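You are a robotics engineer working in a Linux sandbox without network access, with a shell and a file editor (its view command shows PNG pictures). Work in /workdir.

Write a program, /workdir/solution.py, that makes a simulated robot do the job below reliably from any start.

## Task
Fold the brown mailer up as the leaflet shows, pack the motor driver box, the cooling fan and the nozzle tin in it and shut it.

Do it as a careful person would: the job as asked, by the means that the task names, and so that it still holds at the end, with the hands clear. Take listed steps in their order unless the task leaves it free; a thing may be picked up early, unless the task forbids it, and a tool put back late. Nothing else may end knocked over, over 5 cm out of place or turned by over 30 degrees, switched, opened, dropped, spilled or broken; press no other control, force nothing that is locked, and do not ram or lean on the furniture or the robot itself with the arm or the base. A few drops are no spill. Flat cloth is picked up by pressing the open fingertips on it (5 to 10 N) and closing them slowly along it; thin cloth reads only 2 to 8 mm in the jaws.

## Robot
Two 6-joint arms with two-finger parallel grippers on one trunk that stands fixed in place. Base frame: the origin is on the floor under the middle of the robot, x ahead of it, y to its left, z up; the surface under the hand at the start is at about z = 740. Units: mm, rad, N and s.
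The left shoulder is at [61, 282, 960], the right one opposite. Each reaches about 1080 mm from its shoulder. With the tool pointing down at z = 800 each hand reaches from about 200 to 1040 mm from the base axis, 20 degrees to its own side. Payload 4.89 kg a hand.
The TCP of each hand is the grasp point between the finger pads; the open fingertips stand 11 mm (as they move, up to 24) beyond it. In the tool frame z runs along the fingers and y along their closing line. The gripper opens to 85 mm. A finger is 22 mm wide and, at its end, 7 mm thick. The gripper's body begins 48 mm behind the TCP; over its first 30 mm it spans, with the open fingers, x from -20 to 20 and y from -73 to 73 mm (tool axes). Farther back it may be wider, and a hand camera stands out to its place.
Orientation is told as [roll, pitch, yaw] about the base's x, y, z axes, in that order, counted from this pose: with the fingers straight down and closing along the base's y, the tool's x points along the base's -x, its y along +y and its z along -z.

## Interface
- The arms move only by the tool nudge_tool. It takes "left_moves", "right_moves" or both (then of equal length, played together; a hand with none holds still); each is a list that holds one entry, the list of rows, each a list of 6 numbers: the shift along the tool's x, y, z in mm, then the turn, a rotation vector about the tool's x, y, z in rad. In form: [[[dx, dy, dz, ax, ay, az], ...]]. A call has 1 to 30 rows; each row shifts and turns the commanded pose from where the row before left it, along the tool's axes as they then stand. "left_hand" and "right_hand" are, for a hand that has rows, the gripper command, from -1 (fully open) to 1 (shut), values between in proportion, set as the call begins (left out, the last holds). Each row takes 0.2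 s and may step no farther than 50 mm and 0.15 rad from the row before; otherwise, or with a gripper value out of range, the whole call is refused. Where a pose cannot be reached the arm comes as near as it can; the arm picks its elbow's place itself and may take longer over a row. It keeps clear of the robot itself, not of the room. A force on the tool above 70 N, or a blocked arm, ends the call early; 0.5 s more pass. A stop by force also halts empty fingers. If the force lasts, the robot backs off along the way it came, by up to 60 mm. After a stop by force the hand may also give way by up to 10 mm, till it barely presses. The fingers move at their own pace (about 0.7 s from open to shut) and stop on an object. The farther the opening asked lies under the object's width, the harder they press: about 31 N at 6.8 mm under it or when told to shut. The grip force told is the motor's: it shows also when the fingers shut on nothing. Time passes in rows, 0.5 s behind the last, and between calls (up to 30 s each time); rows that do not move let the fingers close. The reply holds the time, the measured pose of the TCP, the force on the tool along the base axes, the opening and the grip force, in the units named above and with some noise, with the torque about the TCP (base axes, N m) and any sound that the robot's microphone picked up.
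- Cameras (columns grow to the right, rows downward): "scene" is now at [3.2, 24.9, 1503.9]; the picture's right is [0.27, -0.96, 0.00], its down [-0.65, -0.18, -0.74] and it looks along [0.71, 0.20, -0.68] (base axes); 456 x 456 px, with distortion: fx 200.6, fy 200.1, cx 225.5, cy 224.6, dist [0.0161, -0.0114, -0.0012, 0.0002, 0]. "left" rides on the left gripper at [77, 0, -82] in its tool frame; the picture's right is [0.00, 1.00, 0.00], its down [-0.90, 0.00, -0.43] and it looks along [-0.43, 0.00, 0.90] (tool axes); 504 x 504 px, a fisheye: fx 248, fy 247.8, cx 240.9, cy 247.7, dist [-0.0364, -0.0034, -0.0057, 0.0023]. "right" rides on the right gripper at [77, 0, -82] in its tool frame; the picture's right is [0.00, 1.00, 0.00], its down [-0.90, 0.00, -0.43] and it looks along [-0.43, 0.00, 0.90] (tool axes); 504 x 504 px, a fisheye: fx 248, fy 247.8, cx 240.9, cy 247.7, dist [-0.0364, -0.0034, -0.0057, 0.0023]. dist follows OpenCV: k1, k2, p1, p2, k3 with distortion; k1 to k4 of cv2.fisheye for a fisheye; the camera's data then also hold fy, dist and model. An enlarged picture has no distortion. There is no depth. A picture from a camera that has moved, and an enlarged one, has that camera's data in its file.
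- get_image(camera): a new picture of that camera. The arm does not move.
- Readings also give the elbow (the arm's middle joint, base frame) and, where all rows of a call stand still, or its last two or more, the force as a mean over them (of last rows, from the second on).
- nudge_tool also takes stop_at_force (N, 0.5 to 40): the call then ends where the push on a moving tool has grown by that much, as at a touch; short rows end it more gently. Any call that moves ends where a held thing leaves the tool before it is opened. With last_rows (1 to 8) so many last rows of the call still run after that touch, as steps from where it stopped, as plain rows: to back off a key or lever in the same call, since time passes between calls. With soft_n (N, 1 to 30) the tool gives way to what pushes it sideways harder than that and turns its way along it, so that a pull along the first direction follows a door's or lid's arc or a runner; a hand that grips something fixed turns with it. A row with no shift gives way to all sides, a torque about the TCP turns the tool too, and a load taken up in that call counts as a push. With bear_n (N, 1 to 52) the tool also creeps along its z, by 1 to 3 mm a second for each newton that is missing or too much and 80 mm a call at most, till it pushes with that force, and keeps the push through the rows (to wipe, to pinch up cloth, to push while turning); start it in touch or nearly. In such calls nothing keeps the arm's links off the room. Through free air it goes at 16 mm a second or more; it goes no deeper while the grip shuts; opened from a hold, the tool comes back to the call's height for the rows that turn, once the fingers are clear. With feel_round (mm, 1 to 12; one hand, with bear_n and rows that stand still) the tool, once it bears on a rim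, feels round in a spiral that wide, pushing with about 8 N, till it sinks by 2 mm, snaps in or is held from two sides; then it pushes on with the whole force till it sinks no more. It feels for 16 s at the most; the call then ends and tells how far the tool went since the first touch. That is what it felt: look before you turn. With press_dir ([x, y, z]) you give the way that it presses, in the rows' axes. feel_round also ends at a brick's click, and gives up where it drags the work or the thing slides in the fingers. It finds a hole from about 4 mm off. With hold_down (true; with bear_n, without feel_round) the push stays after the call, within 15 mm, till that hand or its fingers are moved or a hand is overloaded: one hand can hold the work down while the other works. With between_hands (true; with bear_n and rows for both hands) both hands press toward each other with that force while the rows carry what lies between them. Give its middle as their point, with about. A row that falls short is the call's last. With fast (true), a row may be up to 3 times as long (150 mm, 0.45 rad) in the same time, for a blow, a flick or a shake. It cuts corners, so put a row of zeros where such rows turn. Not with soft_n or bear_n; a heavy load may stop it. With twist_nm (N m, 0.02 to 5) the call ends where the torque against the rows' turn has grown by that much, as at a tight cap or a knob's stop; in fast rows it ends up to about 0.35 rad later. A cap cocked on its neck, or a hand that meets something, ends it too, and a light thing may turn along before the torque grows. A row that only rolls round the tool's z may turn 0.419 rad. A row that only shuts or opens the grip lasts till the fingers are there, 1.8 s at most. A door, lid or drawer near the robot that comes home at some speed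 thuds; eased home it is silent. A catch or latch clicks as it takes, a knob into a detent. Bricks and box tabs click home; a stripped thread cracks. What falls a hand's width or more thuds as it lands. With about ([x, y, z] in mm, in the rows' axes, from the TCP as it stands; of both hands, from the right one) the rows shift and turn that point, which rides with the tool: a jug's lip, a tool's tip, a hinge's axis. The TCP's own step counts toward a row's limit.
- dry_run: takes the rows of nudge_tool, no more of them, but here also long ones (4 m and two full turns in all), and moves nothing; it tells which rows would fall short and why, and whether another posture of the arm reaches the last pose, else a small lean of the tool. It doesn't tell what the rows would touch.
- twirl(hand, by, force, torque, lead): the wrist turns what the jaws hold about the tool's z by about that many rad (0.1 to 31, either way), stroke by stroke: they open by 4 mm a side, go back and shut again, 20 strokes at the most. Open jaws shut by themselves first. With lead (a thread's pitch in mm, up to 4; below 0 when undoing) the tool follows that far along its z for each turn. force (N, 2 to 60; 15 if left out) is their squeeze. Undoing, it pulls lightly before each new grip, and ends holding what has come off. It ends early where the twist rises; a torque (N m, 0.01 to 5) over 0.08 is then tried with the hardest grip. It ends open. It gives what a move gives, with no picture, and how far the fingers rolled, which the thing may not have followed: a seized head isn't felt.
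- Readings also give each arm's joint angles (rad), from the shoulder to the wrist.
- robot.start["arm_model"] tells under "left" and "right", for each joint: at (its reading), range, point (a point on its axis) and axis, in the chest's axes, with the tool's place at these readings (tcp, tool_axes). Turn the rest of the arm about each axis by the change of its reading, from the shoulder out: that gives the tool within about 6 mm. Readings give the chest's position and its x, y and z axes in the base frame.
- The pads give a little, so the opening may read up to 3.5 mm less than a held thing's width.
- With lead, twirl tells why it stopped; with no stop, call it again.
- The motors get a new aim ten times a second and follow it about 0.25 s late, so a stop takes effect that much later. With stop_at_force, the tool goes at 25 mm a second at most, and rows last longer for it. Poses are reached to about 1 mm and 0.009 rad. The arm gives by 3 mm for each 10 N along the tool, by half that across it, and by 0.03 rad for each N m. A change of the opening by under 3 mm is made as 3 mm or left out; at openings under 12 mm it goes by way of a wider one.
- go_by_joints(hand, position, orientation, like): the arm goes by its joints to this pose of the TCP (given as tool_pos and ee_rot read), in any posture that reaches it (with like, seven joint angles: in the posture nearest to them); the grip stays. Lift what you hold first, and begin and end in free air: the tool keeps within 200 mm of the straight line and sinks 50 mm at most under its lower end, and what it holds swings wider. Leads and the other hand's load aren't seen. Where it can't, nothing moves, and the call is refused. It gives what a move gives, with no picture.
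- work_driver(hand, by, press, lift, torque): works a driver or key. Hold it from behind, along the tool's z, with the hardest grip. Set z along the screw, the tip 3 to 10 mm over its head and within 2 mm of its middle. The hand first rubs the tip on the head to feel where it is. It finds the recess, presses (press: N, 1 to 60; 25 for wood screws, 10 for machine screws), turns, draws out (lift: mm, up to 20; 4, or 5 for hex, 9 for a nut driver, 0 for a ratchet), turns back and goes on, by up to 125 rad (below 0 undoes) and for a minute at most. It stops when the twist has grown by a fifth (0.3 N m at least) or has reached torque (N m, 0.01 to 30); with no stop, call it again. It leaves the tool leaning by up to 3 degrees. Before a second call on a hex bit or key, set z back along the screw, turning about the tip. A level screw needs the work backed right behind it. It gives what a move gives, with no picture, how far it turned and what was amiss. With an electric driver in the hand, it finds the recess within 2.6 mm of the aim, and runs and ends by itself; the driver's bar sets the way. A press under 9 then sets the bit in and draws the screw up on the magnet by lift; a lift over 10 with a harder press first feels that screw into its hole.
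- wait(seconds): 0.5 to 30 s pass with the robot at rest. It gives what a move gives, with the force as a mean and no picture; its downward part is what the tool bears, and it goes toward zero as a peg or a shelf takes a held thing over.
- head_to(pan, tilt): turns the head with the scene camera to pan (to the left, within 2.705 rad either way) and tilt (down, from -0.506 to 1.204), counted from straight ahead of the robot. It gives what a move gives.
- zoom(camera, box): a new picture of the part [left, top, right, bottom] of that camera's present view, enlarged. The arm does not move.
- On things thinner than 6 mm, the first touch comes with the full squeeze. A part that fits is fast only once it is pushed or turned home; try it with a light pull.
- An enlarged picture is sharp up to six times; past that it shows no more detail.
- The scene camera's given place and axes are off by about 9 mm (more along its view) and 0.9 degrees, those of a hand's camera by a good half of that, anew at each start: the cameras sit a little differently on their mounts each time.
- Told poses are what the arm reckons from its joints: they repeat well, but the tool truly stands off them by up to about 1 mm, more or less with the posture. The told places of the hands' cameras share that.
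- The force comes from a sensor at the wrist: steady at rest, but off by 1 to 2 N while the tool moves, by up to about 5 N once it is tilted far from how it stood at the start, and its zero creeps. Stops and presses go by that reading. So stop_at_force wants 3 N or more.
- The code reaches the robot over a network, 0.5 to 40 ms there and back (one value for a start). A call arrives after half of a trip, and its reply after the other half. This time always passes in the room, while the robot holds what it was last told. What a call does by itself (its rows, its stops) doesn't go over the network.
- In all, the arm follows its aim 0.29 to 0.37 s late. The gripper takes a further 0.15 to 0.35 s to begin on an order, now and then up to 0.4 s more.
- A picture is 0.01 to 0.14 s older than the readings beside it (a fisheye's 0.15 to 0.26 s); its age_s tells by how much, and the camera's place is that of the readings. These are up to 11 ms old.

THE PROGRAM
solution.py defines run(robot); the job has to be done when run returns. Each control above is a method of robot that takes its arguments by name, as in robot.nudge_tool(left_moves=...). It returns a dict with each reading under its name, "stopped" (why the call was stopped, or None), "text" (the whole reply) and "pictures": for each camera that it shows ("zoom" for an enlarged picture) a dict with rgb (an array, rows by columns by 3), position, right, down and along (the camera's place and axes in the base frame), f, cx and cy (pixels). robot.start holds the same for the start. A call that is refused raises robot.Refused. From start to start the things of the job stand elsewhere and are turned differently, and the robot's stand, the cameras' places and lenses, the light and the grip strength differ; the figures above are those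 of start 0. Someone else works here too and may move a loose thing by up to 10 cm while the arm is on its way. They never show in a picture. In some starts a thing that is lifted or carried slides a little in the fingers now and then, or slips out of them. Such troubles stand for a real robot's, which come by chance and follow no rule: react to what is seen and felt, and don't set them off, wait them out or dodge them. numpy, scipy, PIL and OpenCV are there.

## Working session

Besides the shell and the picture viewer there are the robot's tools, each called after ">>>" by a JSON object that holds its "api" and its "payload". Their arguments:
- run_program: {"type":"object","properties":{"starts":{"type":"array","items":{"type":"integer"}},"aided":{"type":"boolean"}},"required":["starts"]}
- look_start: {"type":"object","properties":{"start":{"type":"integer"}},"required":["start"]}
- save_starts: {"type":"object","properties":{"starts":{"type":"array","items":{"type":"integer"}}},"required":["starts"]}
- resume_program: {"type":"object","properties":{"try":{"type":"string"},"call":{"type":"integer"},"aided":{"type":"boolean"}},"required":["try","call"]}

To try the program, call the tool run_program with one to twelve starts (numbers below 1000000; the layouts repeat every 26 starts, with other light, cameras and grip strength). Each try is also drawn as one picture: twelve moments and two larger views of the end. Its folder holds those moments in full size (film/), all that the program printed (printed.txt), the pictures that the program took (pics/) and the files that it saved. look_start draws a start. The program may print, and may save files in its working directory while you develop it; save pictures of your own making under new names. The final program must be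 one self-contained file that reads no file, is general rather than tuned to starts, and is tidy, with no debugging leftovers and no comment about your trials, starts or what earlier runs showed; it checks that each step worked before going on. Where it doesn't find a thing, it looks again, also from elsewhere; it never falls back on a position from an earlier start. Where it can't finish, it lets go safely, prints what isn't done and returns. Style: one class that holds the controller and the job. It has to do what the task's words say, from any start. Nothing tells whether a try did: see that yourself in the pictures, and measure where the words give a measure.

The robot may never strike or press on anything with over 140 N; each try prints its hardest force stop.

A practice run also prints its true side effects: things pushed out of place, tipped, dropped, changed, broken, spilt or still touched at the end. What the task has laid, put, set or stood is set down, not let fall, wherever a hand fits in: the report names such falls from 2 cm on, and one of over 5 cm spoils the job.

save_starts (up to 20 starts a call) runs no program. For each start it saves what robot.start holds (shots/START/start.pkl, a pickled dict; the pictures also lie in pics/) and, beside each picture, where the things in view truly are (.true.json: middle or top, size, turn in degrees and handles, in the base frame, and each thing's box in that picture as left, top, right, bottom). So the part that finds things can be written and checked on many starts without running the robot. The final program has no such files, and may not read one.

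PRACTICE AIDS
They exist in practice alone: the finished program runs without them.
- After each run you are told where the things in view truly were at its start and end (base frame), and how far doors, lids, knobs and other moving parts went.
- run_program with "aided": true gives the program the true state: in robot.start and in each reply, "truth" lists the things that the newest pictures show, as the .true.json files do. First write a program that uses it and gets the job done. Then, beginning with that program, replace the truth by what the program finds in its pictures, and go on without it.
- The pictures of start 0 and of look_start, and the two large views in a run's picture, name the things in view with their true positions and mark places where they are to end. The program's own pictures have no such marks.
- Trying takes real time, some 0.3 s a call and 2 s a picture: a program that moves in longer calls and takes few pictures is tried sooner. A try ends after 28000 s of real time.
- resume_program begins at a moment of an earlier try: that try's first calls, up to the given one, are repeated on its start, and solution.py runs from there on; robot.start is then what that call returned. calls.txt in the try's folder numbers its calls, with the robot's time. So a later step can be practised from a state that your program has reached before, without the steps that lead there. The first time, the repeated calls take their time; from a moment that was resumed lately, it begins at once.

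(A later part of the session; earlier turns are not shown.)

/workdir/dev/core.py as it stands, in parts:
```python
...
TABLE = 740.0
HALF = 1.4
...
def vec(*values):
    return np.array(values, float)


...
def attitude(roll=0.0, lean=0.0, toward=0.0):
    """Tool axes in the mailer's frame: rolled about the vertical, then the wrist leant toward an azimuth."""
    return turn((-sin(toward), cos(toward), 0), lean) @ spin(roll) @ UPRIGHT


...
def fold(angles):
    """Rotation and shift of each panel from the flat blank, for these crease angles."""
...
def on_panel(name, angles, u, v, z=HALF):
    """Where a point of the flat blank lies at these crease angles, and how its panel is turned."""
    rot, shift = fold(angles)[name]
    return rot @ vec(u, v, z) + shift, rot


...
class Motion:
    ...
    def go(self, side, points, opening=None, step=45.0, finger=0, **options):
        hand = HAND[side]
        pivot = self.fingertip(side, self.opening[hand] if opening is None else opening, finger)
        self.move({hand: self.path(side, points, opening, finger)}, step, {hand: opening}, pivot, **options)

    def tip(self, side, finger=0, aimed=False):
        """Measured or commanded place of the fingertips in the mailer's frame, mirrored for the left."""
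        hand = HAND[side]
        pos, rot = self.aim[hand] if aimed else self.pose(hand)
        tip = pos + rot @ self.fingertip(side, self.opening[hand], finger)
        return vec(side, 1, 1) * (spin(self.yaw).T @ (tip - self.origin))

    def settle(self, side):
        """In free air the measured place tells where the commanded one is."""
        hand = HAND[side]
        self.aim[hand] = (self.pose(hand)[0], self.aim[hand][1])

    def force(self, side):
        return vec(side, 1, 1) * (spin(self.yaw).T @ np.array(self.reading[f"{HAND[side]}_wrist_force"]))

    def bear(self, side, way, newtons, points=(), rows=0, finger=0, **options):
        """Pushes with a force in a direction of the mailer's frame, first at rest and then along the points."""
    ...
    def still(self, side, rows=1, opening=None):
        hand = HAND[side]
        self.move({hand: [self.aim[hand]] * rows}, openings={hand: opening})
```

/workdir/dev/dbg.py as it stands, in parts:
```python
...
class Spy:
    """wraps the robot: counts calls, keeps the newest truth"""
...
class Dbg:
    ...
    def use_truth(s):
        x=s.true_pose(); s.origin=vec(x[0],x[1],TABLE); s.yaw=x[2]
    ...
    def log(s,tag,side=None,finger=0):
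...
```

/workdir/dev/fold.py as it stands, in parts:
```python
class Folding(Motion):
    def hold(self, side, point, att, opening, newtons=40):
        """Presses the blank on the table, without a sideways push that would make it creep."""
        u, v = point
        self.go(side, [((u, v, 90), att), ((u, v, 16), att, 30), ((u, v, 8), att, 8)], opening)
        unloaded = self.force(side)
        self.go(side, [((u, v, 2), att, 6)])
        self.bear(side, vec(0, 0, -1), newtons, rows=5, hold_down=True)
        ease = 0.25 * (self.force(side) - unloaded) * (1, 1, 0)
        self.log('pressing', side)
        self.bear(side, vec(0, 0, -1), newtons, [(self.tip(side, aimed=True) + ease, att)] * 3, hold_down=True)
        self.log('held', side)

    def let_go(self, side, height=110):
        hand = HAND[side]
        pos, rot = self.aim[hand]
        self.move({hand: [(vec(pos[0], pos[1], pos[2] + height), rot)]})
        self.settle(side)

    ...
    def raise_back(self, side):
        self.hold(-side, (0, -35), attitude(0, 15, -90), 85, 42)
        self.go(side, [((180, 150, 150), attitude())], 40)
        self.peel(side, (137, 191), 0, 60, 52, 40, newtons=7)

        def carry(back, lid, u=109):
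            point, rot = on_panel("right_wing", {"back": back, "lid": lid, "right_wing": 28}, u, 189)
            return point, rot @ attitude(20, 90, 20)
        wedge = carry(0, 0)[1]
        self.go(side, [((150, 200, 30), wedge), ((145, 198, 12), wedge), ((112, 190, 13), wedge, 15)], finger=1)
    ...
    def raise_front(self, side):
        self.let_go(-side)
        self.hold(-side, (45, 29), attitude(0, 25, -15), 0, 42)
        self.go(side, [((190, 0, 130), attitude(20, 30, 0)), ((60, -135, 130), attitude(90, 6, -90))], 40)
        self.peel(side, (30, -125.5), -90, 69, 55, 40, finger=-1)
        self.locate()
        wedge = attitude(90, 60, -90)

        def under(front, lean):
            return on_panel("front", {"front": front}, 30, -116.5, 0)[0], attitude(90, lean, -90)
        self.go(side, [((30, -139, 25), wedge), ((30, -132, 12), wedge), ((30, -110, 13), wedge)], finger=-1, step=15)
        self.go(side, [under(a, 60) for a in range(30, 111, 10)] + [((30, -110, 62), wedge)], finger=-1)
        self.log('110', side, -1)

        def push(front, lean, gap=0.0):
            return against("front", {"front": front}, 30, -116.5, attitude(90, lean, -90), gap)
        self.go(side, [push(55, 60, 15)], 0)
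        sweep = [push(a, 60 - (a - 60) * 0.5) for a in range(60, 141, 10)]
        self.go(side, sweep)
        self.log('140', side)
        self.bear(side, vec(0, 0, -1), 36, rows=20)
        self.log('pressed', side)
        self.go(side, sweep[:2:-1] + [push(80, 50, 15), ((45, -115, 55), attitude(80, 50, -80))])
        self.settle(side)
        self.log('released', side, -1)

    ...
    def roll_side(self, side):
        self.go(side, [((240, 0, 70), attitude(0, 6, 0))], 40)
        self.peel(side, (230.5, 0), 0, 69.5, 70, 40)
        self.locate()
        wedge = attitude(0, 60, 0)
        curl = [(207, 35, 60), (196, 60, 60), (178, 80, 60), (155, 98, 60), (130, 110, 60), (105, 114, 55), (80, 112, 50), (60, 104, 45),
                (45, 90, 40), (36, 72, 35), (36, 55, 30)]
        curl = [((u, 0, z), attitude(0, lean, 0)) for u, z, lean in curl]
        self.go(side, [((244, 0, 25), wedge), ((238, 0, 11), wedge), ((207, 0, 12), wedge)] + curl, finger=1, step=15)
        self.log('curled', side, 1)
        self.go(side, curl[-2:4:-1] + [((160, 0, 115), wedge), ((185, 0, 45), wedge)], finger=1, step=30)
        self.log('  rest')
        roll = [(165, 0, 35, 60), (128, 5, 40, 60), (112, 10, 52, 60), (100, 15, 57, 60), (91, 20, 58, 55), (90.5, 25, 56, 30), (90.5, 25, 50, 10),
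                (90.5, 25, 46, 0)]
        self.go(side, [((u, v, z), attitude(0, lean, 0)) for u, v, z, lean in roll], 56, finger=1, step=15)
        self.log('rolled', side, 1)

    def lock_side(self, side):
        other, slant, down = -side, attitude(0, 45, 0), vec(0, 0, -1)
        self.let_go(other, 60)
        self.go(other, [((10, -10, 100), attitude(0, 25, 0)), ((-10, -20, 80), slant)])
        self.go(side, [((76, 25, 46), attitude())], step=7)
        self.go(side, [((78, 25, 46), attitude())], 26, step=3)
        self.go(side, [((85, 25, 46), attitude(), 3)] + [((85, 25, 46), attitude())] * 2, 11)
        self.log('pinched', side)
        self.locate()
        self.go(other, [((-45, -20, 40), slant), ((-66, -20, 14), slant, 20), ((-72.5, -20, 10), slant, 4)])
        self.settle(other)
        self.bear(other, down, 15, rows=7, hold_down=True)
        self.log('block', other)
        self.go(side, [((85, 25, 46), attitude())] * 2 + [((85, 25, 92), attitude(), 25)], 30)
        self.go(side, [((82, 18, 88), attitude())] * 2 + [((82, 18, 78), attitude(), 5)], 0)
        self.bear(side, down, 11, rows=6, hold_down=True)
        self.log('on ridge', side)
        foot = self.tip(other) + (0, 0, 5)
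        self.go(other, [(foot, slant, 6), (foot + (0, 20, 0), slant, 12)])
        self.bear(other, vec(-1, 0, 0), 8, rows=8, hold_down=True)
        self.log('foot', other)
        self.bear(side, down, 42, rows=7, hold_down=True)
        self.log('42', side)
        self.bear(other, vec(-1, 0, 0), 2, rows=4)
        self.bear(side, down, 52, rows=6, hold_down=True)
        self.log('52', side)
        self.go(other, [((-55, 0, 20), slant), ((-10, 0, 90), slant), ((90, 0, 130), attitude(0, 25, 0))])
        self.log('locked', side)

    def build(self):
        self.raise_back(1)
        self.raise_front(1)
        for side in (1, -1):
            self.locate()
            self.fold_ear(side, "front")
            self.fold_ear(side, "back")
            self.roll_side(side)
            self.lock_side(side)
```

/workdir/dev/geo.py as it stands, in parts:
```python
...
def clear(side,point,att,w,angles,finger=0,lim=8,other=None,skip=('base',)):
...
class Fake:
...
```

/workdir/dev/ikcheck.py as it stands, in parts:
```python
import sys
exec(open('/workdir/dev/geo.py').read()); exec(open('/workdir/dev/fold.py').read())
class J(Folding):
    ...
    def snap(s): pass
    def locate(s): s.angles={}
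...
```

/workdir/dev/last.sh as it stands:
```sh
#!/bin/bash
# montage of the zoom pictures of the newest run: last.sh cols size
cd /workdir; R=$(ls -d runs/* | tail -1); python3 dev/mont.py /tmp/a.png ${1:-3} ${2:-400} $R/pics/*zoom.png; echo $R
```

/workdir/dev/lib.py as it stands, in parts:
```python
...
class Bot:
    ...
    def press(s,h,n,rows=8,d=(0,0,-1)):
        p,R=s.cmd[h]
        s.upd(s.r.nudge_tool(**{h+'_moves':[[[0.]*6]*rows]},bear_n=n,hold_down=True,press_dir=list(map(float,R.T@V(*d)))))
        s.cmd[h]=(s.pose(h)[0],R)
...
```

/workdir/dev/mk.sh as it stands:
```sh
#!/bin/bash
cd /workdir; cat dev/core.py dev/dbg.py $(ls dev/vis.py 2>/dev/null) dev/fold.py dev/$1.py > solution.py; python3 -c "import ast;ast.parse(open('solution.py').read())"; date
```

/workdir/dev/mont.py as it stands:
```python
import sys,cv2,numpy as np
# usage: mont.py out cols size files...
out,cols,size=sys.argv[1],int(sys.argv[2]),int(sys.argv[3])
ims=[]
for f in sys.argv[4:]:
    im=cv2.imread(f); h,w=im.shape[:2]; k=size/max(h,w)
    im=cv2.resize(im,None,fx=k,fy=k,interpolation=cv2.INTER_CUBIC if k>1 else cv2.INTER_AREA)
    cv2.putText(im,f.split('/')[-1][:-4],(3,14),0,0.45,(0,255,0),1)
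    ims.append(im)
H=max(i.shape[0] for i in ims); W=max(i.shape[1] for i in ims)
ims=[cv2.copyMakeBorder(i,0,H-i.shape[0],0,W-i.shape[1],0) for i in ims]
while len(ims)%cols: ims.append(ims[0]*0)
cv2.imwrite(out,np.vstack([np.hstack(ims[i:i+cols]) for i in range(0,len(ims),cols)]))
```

>>> {"api": "resume_program", "payload": {"try": "031_start4", "call": 41, "aided": true}}

```text
start 4: the program ran to its end; ended at 241 s after 70 calls; force stops 0; side effects: none; picture: runs/033_start4/film.png
truly, at the start (base frame, mm): brown mailer middle [706.0, 23.0, 741.0], turned -100.0 degrees; motor driver box middle [717.0, 391.0, 748.0], turned 156.0 degrees; brown mailer inside top [710.0, 23.0, 743.0], turned -100.0 degrees; cooling fan middle [757.0, -275.0, 748.0], turned 152.0 degrees; nozzle tin middle [921.0, -249.0, 748.0], turned 77.0 degrees; brown mailer left front ear middle [637.0, 147.0, 741.0], turned to -0.0 degrees (shut 90.0, open 0.0); brown mailer right inner wall middle [671.0, -172.0, 741.0], turned to 0.0 degrees (shut 90.0, open 0.0); brown mailer front wall middle [617.0, 39.0, 741.0], turned to 0.0 degrees (shut 90.0, open 0.0); brown mailer right wall top middle [677.0, -135.0, 741.0], turned to 0.0 degrees (shut 90.0, open 0.0); brown mailer left outer wall middle [728.0, 144.0, 741.0], turned to -0.0 degrees (shut 90.0, open 0.0); brown mailer left wall top middle [734.0, 182.0, 741.0], turned to 0.0 degrees (shut 90.0, open 0.0); brown mailer left inner wall middle [741.0, 218.0, 741.0], turned to 0.0 degrees (shut 90.0, open 0.0); brown mailer right outer wall middle [684.0, -98.0, 741.0], turned to -0.0 degrees (shut 90.0, open 0.0); brown mailer right front ear middle [598.0, -69.0, 741.0], turned to -0.0 degrees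 (shut 90.0, open 0.0); brown mailer right back ear middle [774.0, -101.0, 741.0], turned to 0.0 degrees (shut 90.0, open 0.0); brown mailer left back ear middle [814.0, 116.0, 741.0], turned to 0.0 degrees (shut 90.0, open 0.0)
truly, at the end (base frame, mm): brown mailer middle [706.0, 15.0, 741.0], turned -98.0 degrees; motor driver box middle [717.0, 389.0, 748.0], turned 156.0 degrees; brown mailer inside top [710.0, 14.0, 743.0], turned -98.0 degrees; cooling fan middle [757.0, -275.0, 748.0], turned 152.0 degrees; nozzle tin middle [925.0, -246.0, 748.0], turned 75.0 degrees; brown mailer right lid wing middle [772.0, -97.0, 861.0], turned to 21.1 degrees (shut 90.0, open 0.0); brown mailer left wall top middle [725.0, 145.0, 799.0], turned to 38.1 degrees (shut 90.0, open 0.0); brown mailer right wall top middle [693.0, -70.0, 810.0], turned to 93.3 degrees (shut 90.0, open 0.0); brown mailer left lid wing middle [809.0, 103.0, 856.0], turned to -0.0 degrees (shut 90.0, open 0.0); brown mailer left inner wall middle [720.0, 112.0, 810.0], turned to 77.2 degrees (shut 90.0, open 0.0); brown mailer right outer wall middle [693.0, -73.0, 776.0], turned to 89.6 degrees (shut 90.0, open 0.0); brown mailer right inner wall middle [694.0, -66.0, 776.0], turned to 86.1 degrees (shut 90.0, open 0.0); brown mailer right back ear middle [726.0, -74.0, 775.0], turned to 89.5 degrees (shut 90.0, open 0.0); brown mailer right front ear middle [662.0, -65.0, 775.0], turned to 89.5 degrees (shut 90.0, open 0.0); brown mailer left outer wall middle [722.0, 123.0, 769.0], turned to 51.7 degrees (shut 90.0, open 0.0); brown mailer left front ear middle [686.0, 104.0, 775.0], turned to 88.0 degrees (shut 90.0, open 0.0)
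truly, parts that move: brown mailer left front ear turns from 90 (shut) to 0 (open) degrees: -0 at the start, -78.8 to 170 on the way, 88 at the end; brown mailer right inner wall turns from 90 (shut) to 0 (open) degrees: 0 at the start, 0 to 133 on the way, 86.1 at the end; brown mailer front wall turns from 90 (shut) to 0 (open) degrees: 0 at the start, 0 to 161.9 on the way, 88.3 at the end; brown mailer right wall top turns from 90 (shut) to 0 (open) degrees: 0 at the start, -1.2 to 94.5 on the way, 93.3 at the end; brown mailer left outer wall turns from 90 (shut) to 0 (open) degrees: -0 at the start, -0 to 90.4 on the way, 51.7 at the end; brown mailer left wall top turns from 90 (shut) to 0 (open) degrees: 0 at the start, -1.3 to 70 on the way, 38.1 at the end; brown mailer left inner wall turns from 90 (shut) to 0 (open) degrees: 0 at the start, 0 to 135.8 on the way, 77.2 at the end; brown mailer right outer wall turns from 90 (shut) to 0 (open) degrees: -0 at the start, -0 to 90.4 on the way, 89.6 at the end
est #12 t121 tip[246.7   0.1  56.9] F[ 0.3  0.7 -0.1] w40/0 off[-0.2 -0.1  0.1] 
curled #14 t129 tip[35.7 -1.1 55.3] F[0.6 0.4 1.9] w40/0 off[0. 0. 0.] rbe=89 rfe=89 ri=113 ro=89 rt=10
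  rest #15 t132 off[0. 0. 0.] rbe=88 rfe=88 ri=56 ro=44
rolled #16 t136 tip[90.9 24.5 46.3] F[0.4 1.4 0.4] w56/1 off[0. 0. 0.] rbe=89 ri=113 ro=88 rt=9
pinched #21 t145 tip[84.7 24.4 45.7] F[-0.3  0.2  0.7] w14/11 off[ 2.7 -1.8  0.1] rfe=90 ri=124 ro=90 rt=43
block #24 t149 tip[-71.1 -20.1   5.8] F[ 4.  -0.5 11.7] w0/31 off[-0.1 -0.4  1. ] ri=121 rt=53
on ridge #27 t154 tip[82.2 17.9 75.4] F[ 3.9 -1.2 10.2] w0/33 off[ 0.  -0.2  0.8] 
foot #29 t158 tip[-77.    0.5   8.5] F[ 5.8  4.9 -0.8] w0/31 off[ 0.1 -0.1  0.9] rt=60
42 #30 t160 tip[81.3 18.  74. ] F[ 6.  -6.8 40.5] w0/33 off[0.  0.2 0.8] back=82 ri=114 rt=66
52 #32 t163 tip[80.8 18.4 72.8] F[ 4.1 -8.5 51. ] w0/33 off[-0.3  0.5  1. ] ri=102 rt=78
  >> 33 heard: click, click
locked #33 t166 tip[80.1 18.6 72. ] F[ 3.9 -8.5 50.4] w0/33 off[-0.3  0.5  1. ] back=84 front=84 ri=93 rt=88
front ear #35 t172 tip[ 50.6 -39.5  15.5] F[1.1 3.9 1.2] w0/31 off[ 0.  0. -0.] lfe=170 ri=86 rt=94
  rest #36 t174 off[-0.  -0.  -0.1] back=86 lfe=88
back ear #38 t180 tip[50.2 40.1 15.7] F[ 1.8 -0.1  0.4] w0/31 off[-0.1  0.5  0.2] lbe=172
  rest #39 t183 off[-0.1  0.9  0.1] lbe=90
edge #43 t189 tip[230.5   0.2  -0. ] F[ 6.9 -0.8  2.9] w41/3 off[-0.1  0.9  0.1] 
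peeled #44 t192 tip[184.4   0.5  66.5] F[0.8 0.6 0.1] w40/0 off[-0.2  1.  -0.1] li=19
rest #45 t193 tip[246.1   0.4  56.5] F[0.4 0.9 0. ] w40/0 off[-0.1  1.   0. ] front=88
curled #47 t201 tip[36.  -0.1 55.2] F[0.7 1.9 1.6] w40/0 off[-0.   0.  -0.1] lfe=90 li=111 lo=90 lt=11
  rest #48 t204 off[-0.1  0.  -0.1] back=88 li=55 lo=44
rolled #49 t208 tip[90.8 24.9 46.1] F[0.6 0.8 1. ] w56/0 off[-0.   0.  -0.1] li=111 lo=90 lt=9
pinched #54 t216 tip[85.5 24.8 46. ] F[ 0.6  0.8 -0.2] w15/20 off[-3.8 -1.5 -0. ] li=133 lt=30
block #56 t220 tip[-70.9 -20.5   6.8] F[ 5.3 -1.1 14.7] w0/35 off[-0.8 -0.2 -0.9] li=125 lt=46
on ridge #59 t225 tip[83.6 18.1 73.9] F[ 4.4 -0.2  9.8] w0/34 off[-1.3 -0.1 -0.5] li=112 lt=61
foot #61 t229 tip[-75.8  -1.4   9.5] F[ 6.7 -0.7  1.2] w0/35 off[-1.8  0.  -0.6] li=107 lt=69
42 #62 t231 tip[83.5 18.8 72.8] F[ 4.3 -7.2 41.3] w0/33 off[-1.9  0.4 -1. ] 
52 #64 t234 tip[83.2 19.1 72.5] F[  4.1 -10.7  52.9] w0/32 off[-1.9  0.7 -0.9] 
locked #65 t237 tip[83.  19.4 72.4] F[ 3.7 -8.8 51.2] w0/33 off[-1.6  0.8 -0.8] 
built #68 t241 off[10.9  1.5 -0.6] lfe=88 li=77 lo=52 lt=38
```

```bash
cd /workdir; dev/last.sh 1 600; head -6 $(ls -d runs/* | tail -1)/printed.txt
```

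```text
runs/033_start4
front ear #2 t98 tip[ 48.7 -40.1  17.7] F[1.5 1.5 0.6] w0/35 off[-0.  -0.1  0.2] back=80 front=81 lbe=-34 lfe=-40 rbe=-33 rfe=170
  rest #3 t100 off[ 0.1 -0.2 -0. ] rfe=88
back ear #5 t106 tip[48.6 40.6 17.6] F[ 1.6 -0.1  0.3] w0/35 off[-0.  -0.1  0.2] rbe=170 rw=21
  rest #6 t110 off[ 0.1 -0.2 -0. ] rbe=88
edge #10 t117 tip[229.7   0.4   0.6] F[8.1 0.2 4.3] w41/5 off[ 0.1 -0.2 -0. ] lid=-31
peeled #11 t120 tip[184.9  -0.2  65.9] F[ 0.8  0.6 -0.4] w40/0 off[-0.2 -0.1  0.1] ri=19
```

View /tmp/a.png

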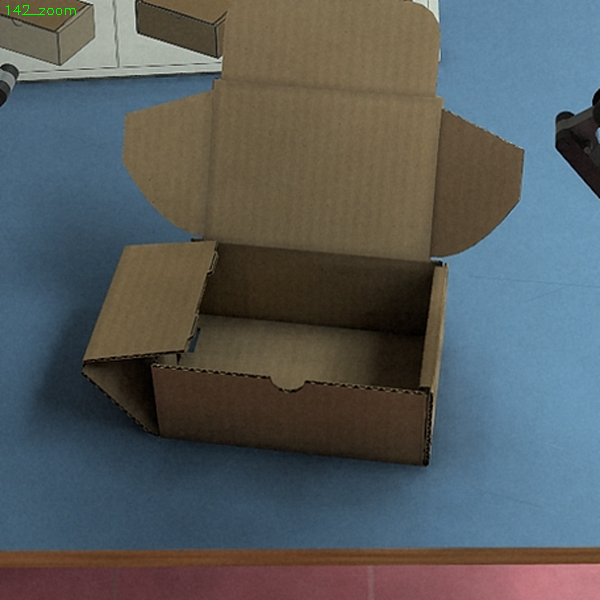

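```bash
cd /workdir
python3 - <<'E'
s=open('dev/fold.py').read()
i=s.index("    def lock_side"); k=s.index("    def build")
s=s[:i]+'''    def lock_side(self, side):
        other, slant, down = -side, attitude(0, 48, 0), vec(0, 0, -1)
        self.let_go(other, 60)
        self.go(other, [((10, -10, 100), attitude(0, 25, 0)), ((-10, -10, 80), slant)])
        self.go(side, [((76, 25, 46), attitude())], step=7)
        self.go(side, [((78, 25, 46), attitude())], 26, step=3)
        self.go(side, [((84, 25, 46), attitude(), 3)] + [((84, 25, 46), attitude())] * 2, 0)
        self.log('pinched', side)
        self.locate()
        self.go(other, [((-45, -10, 40), slant), ((-66, -10, 16), slant, 20), ((-73, -10, 13), slant, 4)])
        self.settle(other)
        self.bear(other, vec(-1, 0, 0), 8, rows=7)
        self.log('foot', other)
        self.bear(other, down, 25, rows=8, hold_down=True)
        self.log('block', other)
        self.go(side, [((84, 25, 46), attitude())] * 2 + [((84, 25, 92), attitude(), 25)], 30)
        self.go(side, [((82.5, 18, 88), attitude())] * 2 + [((82.5, 18, 76), attitude(), 6)], 0)
        self.log('over', side)
        self.bear(side, down, 50, rows=10, hold_down=True)
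        self.log('50', side)
        foot = self.tip(other)
        self.go(other, [(foot + (0, 0, 1), slant, 5), (foot + (6, 0, 6), slant, 5)])
        self.log('free', other)
        self.go(other, [((-55, 0, 20), slant), ((-10, 0, 90), slant), ((90, 0, 130), attitude(0, 25, 0))])
        self.log('locked', side)

'''+s[k:]
open('dev/fold.py','w').write(s)
E
cat > dev/e10.py <<'E'
class Job(Folding,Dbg): pass
def run(robot):
    j=Job(Spy(robot)); j.use_truth(); j.opening={'left':56,'right':0}
    try:
        p,r=j.aim['right']; j.aim['right']=(p-vec(0,0,15),r)
        j.lock_side(-1)
        j.let_go(-1,80); j.go(-1,[((220,0,150),attitude())]); j.go(1,[((220,0,150),attitude())]); j.log('built'); j.snap()
    except Setback as e:
        print('SETBACK',str(e)[:200]); j.log('end'); j.snap()
E
cat > /tmp/t.py <<'E'
exec(open('/workdir/dev/geo.py').read())
for A in (dict(front=81,back=80,lid=-32,right_outer=90,right_top=50,right_inner=128,right_front_ear=89,right_back_ear=89,left_front_ear=-41,left_back_ear=-34,right_wing=22),
 dict(front=88,back=88,lid=-32,right_outer=90,right_top=50,right_inner=128,right_front_ear=89,right_back_ear=89,left_front_ear=90,left_back_ear=90,left_outer=90,left_top=90,left_inner=90,right_wing=22)):
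  for lv in (-10,-16):
    for ln in (42,48):
      print(lv,ln,clear(-1,(-77,lv,6),attitude(0,ln,0),0,A,other=(1,(84,25,46),attitude(),10)),clear(-1,(-77,lv,6),attitude(0,ln,0),0,A,other=(1,(84,25,46),attitude(),30)).split()[-1])
E
python3 /tmp/t.py
```

```text
-10 42 front:camera6 rfe:pad2,backing2 rbe:pad8 ro:pad5,backing5 ri:pad0,backing0 TABLE:pad2,backing3 other:body3 other:body2
-10 48 front:camera4 rfe:pad3,backing4 ro:pad6,backing6 ri:pad0,backing0 TABLE:pad1,backing1 other:knuckle10 other:body4
-16 42 rfe:pad2,backing2 ro:pad5,backing5 ri:pad0,backing0 TABLE:pad2,backing3 other:body8 other:body8
-16 48 rfe:pad3,backing4 ro:pad6,backing6 ri:pad0,backing0 TABLE:pad1,backing1 other:body14 other:body9
-10 42 rfe:pad2,backing2 rbe:pad6,backing8 ro:pad5,backing5 ri:pad0,backing0 TABLE:pad2,backing3 other:body3 other:body2
-10 48 rfe:pad3,backing4 rbe:pad7 ro:pad6,backing6 ri:pad0,backing0 TABLE:pad1,backing1 other:knuckle10 other:body4
-16 42 rfe:pad2,backing2 ro:pad5,backing5 ri:pad0,backing0 TABLE:pad2,backing3 other:body8 other:body8
-16 48 front:body6 rfe:pad3,backing4 ro:pad6,backing6 ri:pad0,backing0 TABLE:pad1,backing1 other:body14 other:body9
```

```bash
cd /workdir && python3 - <<'E'
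s=open('dev/fold.py').read()
i=s.index("    def lock_side"); k=s.index("    def build")
t=s[i:k].replace(", 25, 46)",", 27, 46)").replace(", 25, 92)",", 27, 92)").replace(", -10, ",", -15, ").replace("0, 48, 0","0, 46, 0").replace("25)], 30)","25)], 22)").replace("0, 0), 8, rows=7","0, 0), 7, rows=7")
s=s[:i]+t+s[k:]
s=s.replace("(90.5, 25, 56, 30), (90.5, 25, 50, 10),\n                (90.5, 25, 46, 0)]","(90.5, 27, 56, 30), (90.5, 27, 50, 10),\n                (90.5, 27, 46, 0)]")
open('dev/fold.py','w').write(s)
E
dev/mk.sh e10
```

```text
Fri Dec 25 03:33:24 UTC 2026
```

>>> {"api": "resume_program", "payload": {"try": "033_start4", "call": 90, "aided": true}}

```text
start 4: the program ran to its end; ended at 239 s after 18 calls; force stops 0; side effects: none; picture: runs/034_start4/film.png
truly, at the start (base frame, mm): brown mailer middle [706.0, 23.0, 741.0], turned -100.0 degrees; motor driver box middle [717.0, 391.0, 748.0], turned 156.0 degrees; brown mailer inside top [710.0, 23.0, 743.0], turned -100.0 degrees; cooling fan middle [757.0, -275.0, 748.0], turned 152.0 degrees; nozzle tin middle [921.0, -249.0, 748.0], turned 77.0 degrees; brown mailer left front ear middle [637.0, 147.0, 741.0], turned to -0.0 degrees (shut 90.0, open 0.0); brown mailer right inner wall middle [671.0, -172.0, 741.0], turned to 0.0 degrees (shut 90.0, open 0.0); brown mailer front wall middle [617.0, 39.0, 741.0], turned to 0.0 degrees (shut 90.0, open 0.0); brown mailer right wall top middle [677.0, -135.0, 741.0], turned to 0.0 degrees (shut 90.0, open 0.0); brown mailer left outer wall middle [728.0, 144.0, 741.0], turned to -0.0 degrees (shut 90.0, open 0.0); brown mailer left wall top middle [734.0, 182.0, 741.0], turned to 0.0 degrees (shut 90.0, open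 0.0); brown mailer left inner wall middle [741.0, 218.0, 741.0], turned to 0.0 degrees (shut 90.0, open 0.0); brown mailer right outer wall middle [684.0, -98.0, 741.0], turned to -0.0 degrees (shut 90.0, open 0.0); brown mailer right front ear middle [598.0, -69.0, 741.0], turned to -0.0 degrees (shut 90.0, open 0.0); brown mailer right back ear middle [774.0, -101.0, 741.0], turned to 0.0 degrees (shut 90.0, open 0.0); brown mailer left back ear middle [814.0, 116.0, 741.0], turned to 0.0 degrees (shut 90.0, open 0.0)
truly, at the end (base frame, mm): brown mailer middle [708.0, 23.0, 741.0], turned -98.0 degrees; motor driver box middle [717.0, 389.0, 748.0], turned 156.0 degrees; brown mailer inside top [712.0, 22.0, 743.0], turned -98.0 degrees; cooling fan middle [757.0, -275.0, 748.0], turned 152.0 degrees; nozzle tin middle [925.0, -246.0, 748.0], turned 75.0 degrees; brown mailer right lid wing middle [772.0, -88.0, 862.0], turned to 21.1 degrees (shut 90.0, open 0.0); brown mailer left lid wing middle [809.0, 112.0, 857.0], turned to -0.0 degrees (shut 90.0, open 0.0); brown mailer right wall top middle [696.0, -61.0, 810.0], turned to 93.2 degrees (shut 90.0, open 0.0); brown mailer left wall top middle [721.0, 107.0, 810.0], turned to 93.2 degrees (shut 90.0, open 0.0); brown mailer right outer wall middle [696.0, -65.0, 776.0], turned to 89.6 degrees (shut 90.0, open 0.0); brown mailer right inner wall middle [697.0, -58.0, 776.0], turned to 86.2 degrees (shut 90.0, open 0.0); brown mailer left outer wall middle [721.0, 111.0, 776.0], turned to 89.6 degrees (shut 90.0, open 0.0); brown mailer right back ear middle [728.0, -66.0, 775.0], turned to 89.5 degrees (shut 90.0, open 0.0); brown mailer right front ear middle [665.0, -57.0, 775.0], turned to 89.5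 degrees (shut 90.0, open 0.0); brown mailer left inner wall middle [720.0, 103.0, 776.0], turned to 86.2 degrees (shut 90.0, open 0.0); brown mailer left front ear middle [689.0, 112.0, 775.0], turned to 89.5 degrees (shut 90.0, open 0.0)
truly, parts that move: brown mailer left front ear turns from 90 (shut) to 0 (open) degrees: -0 at the start, -40.6 to 170 on the way, 89.5 at the end; brown mailer right inner wall turns from 90 (shut) to 0 (open) degrees: 0 at the start, 0 to 133 on the way, 86.2 at the end; brown mailer front wall turns from 90 (shut) to 0 (open) degrees: 0 at the start, 0 to 89.6 on the way, 89.1 at the end; brown mailer right wall top turns from 90 (shut) to 0 (open) degrees: 0 at the start, -1.2 to 94.5 on the way, 93.2 at the end; brown mailer left outer wall turns from 90 (shut) to 0 (open) degrees: -0 at the start, -0 to 90.5 on the way, 89.6 at the end; brown mailer left wall top turns from 90 (shut) to 0 (open) degrees: 0 at the start, -1.3 to 94.1 on the way, 93.2 at the end; brown mailer left inner wall turns from 90 (shut) to 0 (open) degrees: 0 at the start, 0 to 136.1 on the way, 86.2 at the end; brown mailer right outer wall turns from 90 (shut) to 0 (open) degrees: -0 at the start, -0 to 90.4 on the way, 89.6 at the end
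pinched #5 t216 tip[84.8 27.3 46.2] F[ 0.7  0.6 -0.7] w14/38 off[-2.4  0.9 -0.1] back=88 front=88 lbe=90 lfe=90 li=133 lo=90 lt=32 rfe=90 ri=86 rt=93
foot #7 t220 tip[-76.7 -16.1  12.4] F[5.5 0.7 0.2] w0/34 off[ 1.1 -0.4 -0.2] li=122 lt=57 lid=-31
block #8 t223 tip[-76.4 -15.8   6.8] F[ 7.2 -6.2 24.8] w0/34 off[ 1.1 -0.4 -0.2] 
over #10 t226 tip[82.6 18.2 76.1] F[0.6 0.5 0.3] w0/35 off[ 1.  -0.1 -0.1] li=120 lt=59
  >> 11 heard: click, click
50 #11 t229 tip[82.2 18.6 70.6] F[  1.2 -10.1  48.1] w0/33 off[ 1.   0.  -0.3] li=86 lt=94
free #12 t231 tip[-69.2 -16.9   7.1] F[ 1.3 -0.9  2.6] w0/35 off[ 1.   0.  -0.3] 
locked #13 t233 tip[82.1 19.2 70.4] F[  0.8 -10.4  51.2] w0/33 off[ 0.8 -0.1 -0.4] ro=90 rw=21
built #16 t239 off[ 0.9  0.3 -0.2] rbe=90
```

```bash
cd /workdir; dev/last.sh 1 600
```

```text
runs/034_start4
```

View /tmp/a.png

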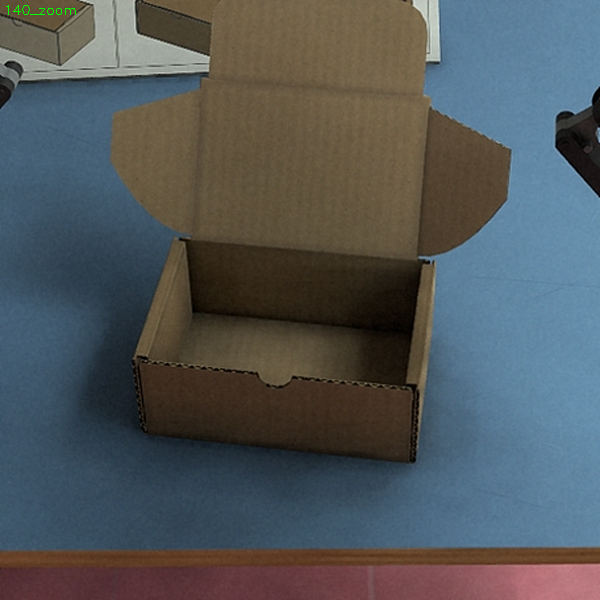

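```bash
cd /workdir
python3 - <<'E'
s=open('dev/fold.py').read()
s=s.replace('''        u, v = point
        self.go(side, [((u, v, 90), att), ((u, v, 16), att, 30), ((u, v, 8), att, 8)], opening)
        unloaded = self.force(side)
        self.go(side, [((u, v, 2), att, 6)])''','''        u, v, z = point
        self.go(side, [((u, v, max(90, z + 30)), att), ((u, v, z + 14), att, 30), ((u, v, z + 6), att, 8)], opening)
        unloaded = self.force(side)
        self.go(side, [((u, v, z), att, 6)])''')
s=s.replace("(0, -35), att","(0, -35, 2), att").replace("(45, 29), att","(45, 29, 2), att")
open('dev/fold.py','w').write(s)
E
cat > dev/lid.py <<'E'


class Shutting(Folding):
    back, lid = 89.3, -31.0

    def brace(self, side):
        self.hold(side, (89.5, -15, 71.5), attitude(0, 38, 0), 0, 25)

    def on_lid(self, name, angles, u, v, z, att):
        point, rot = on_panel(name, {"back": self.back, "lid": self.lid, **angles}, u, v, z)
        return point, rot @ att

    def crease_tuck(self, side):
        def grip(tuck, away=0.0):
            return self.on_lid("tuck", {"tuck": tuck}, 42 + 0.77 * away, 262 + 0.64 * away, HALF, attitude(40, 90, 40))
        self.go(side, [grip(0, 75), grip(0, 60)], 50)
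        self.go(side, [grip(0)], step=20)
        self.still(side, 1, 0)
        self.log('tuck pinched', side)
        self.go(side, [grip(a) for a in range(8, 113, 8)])
        self.log('tuck bent', side)
        self.go(side, [grip(a) for a in range(104, 55, -8)])
        self.still(side, 1, 30)
        self.go(side, [grip(56, 70)], step=25)
        self.log('tuck rest')

    def fold_wing(self, side):
        def at(u, z, pace=None):
            return (*self.on_lid("lid", {}, u, 184 + 0.25 * (u - 42), z, attitude(28, 90, 28)), pace)
        self.go(side, [at(175, 10), at(165, -24), at(116, -24, 25)], 36, finger=-1)
        self.go(side, [at(114, 5), at(105, 27), at(80, 27)], finger=-1, step=12)
        self.log('wing 90', side)
        self.go(side, [at(44, 27)], finger=-1, step=12)
        self.log('wing 140', side)
        self.go(side, [at(44, HALF, 3)] + [at(44, HALF)] * 6, 0)
        self.log('wing flat', side)
        self.go(side, [at(44, 9, 3), at(44, 9), at(100, 9, 14), at(170, 9)], 36)
        self.log('wing rest')

    def shut_lid(self, side):
        def at(lid, s, n, azimuth, tilt, pace=None):
            return (*self.on_lid("lid", {"lid": lid}, 20, 235.1 + s, HALF + n, attitude(azimuth, 90 + tilt, azimuth)), pace)
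        self.go(side, [at(self.lid, 75, 26, 45, 0), at(self.lid, 35, 26, 45, 0)], 36, finger=-1)
        self.go(side, [at(self.lid, 0, 26, 45, 0, 8)], finger=-1)
        self.log('tuck 90', side)
        self.go(side, [at(lid, -6, 26, np.interp(lid, (-30, 30), (45, 90)), np.interp(lid, (0, 40), (0, 15))) for lid in range(-24, 19, 6)], finger=-1)
        self.log('lid 18', side)
        self.go(side, [at(lid, -7, 26, np.interp(lid, (-30, 30), (45, 90)), np.interp(lid, (0, 40), (0, 15))) for lid in range(22, 43, 4)], finger=-1)
        self.log('lid 42', side)
        self.go(side, [at(lid, -10, 26, 90, 15) for lid in (46, 50, 54)], finger=-1)
        self.log('lid 54', side)
        self.snap(half=150)
        self.go(side, [at(lid, -10, 26, 90, 15) for lid in (58, 62, 66)], finger=-1)
        self.log('lid 66', side)
        self.snap(half=150)
        self.go(side, [at(66, -19, -7, 90, 35), at(66, -19, -5, 90, 50)], finger=1)
        self.go(side, [at(66, -19, -5, 90, 50)] * 3, 60, finger=1)
        self.log('tuck free', side)
        self.go(side, [at(lid, -19, -5, 90, lid - 16) for lid in (70, 74, 78, 82, 86, 89)], finger=1)
        self.log('lid 89', side)
        self.bear(side, vec(0, 0, -1), 8, rows=10)
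        self.log('pressed', side)
        self.snap(half=150)
        self.let_go(side, 70)
        self.log('released')
E
sed -i 's#dev/fold.py dev/\$1.py#dev/fold.py dev/lid.py dev/$1.py#' dev/mk.sh
cat > /tmp/t.py <<'E'
exec(open('/workdir/dev/geo.py').read()); exec(open('/workdir/dev/fold.py').read()); exec(open('/workdir/dev/lid.py').read())
class J(Shutting):
    def log(s,tag,*a): print(tag,s.robot.n,end='; ')
    def snap(s,**k): pass
    def locate(s): s.angles={}
j=J(Fake()); j.origin=vec(708,23,TABLE); j.yaw=-98
j.go(-1,[((220,0,150),attitude())],0); j.go(1,[((220,0,150),attitude())],0)
j.brace(1); j.go(-1,[((220,60,200),attitude())]); j.fold_wing(-1); j.let_go(1,60); j.go(1,[((220,60,220),attitude())]); j.go(-1,[((150,0,130),attitude(0,38,0))]); j.brace(-1)
j.crease_tuck(1); j.fold_wing(1); j.go(1,[((200,120,250),attitude(0,40,20))]); j.shut_lid(1)
print(j.reading['time_s'])
A=dict(front=89,back=89.3,lid=30,tuck=100)
for h in ('left','right'): A.update({h+'_outer':89.6,h+'_top':93,h+'_inner':86,h+'_wing':90})
print(clear(-1,(89.5,-15,71.5),attitude(0,38,0),0,dict(A,lid=60)))
for lid,t in ((54,113),(62,113),(66,112)):
    p,a=j.on_lid('lid',{'lid':lid},20,225.1,27.4,attitude(90,105,90)); print(lid,p,clear(1,p,a,36,dict(A,lid=lid,tuck=t),finger=-1,other=(-1,(89.5,-15,71.5),attitude(0,38,0),0)))
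for lid,tilt,w in ((66,35,36),(66,50,36),(66,50,60),(78,62,60),(89,73,60)):
    p,a=j.on_lid('lid',{'lid':lid},20,216.1,-3.6,attitude(90,90+tilt,90)); print(lid,p,clear(1,p,a,w,dict(A,lid=lid,tuck=178-lid),finger=1,other=(-1,(89.5,-15,71.5),attitude(0,38,0),0)))
E
python3 /tmp/t.py
```

```text
pressing 5; held 6;   !! call 8 left bad4 jump0.41 low84 sinw2 0.58 q [  -4.   86.    0.    2.   38.   35. -107.]
wing 90 9; wing 140 10; wing flat 11; wing rest 12; pressing 18; held 19; tuck pinched 22; tuck bent 23; tuck rest 26; wing 90 28; wing 140 29; wing flat 30; wing rest 31; tuck 90 34; lid 18 35; lid 42 36; lid 54 37; lid 66 38; tuck free 40; lid 89 41; pressed 42; released 43; 73.10000000000001
lw:pad6,backing5 lo:pad1 lt:pad1 li:pad5
54 [ 20.  -37.9 109.2] lid:pad7 tuck:pad0 other:box90
62 [ 20.  -42.3  95.5] lid:pad7 tuck:pad0 other:link95
66 [ 20.  -43.8  88.5] lid:pad7 tuck:pad0 other:pad96
66 [ 20.  -22.7 112.9] lid:pad4 other:box86
66 [ 20.  -22.7 112.9] lid:pad4 other:box77
66 [ 20.  -22.7 112.9] lid:pad4 other:box78
78 [ 20.  -29.7  95.3] lid:pad4 other:box75
89 [ 20.  -32.9  78.3] lid:pad4 other:box75
```

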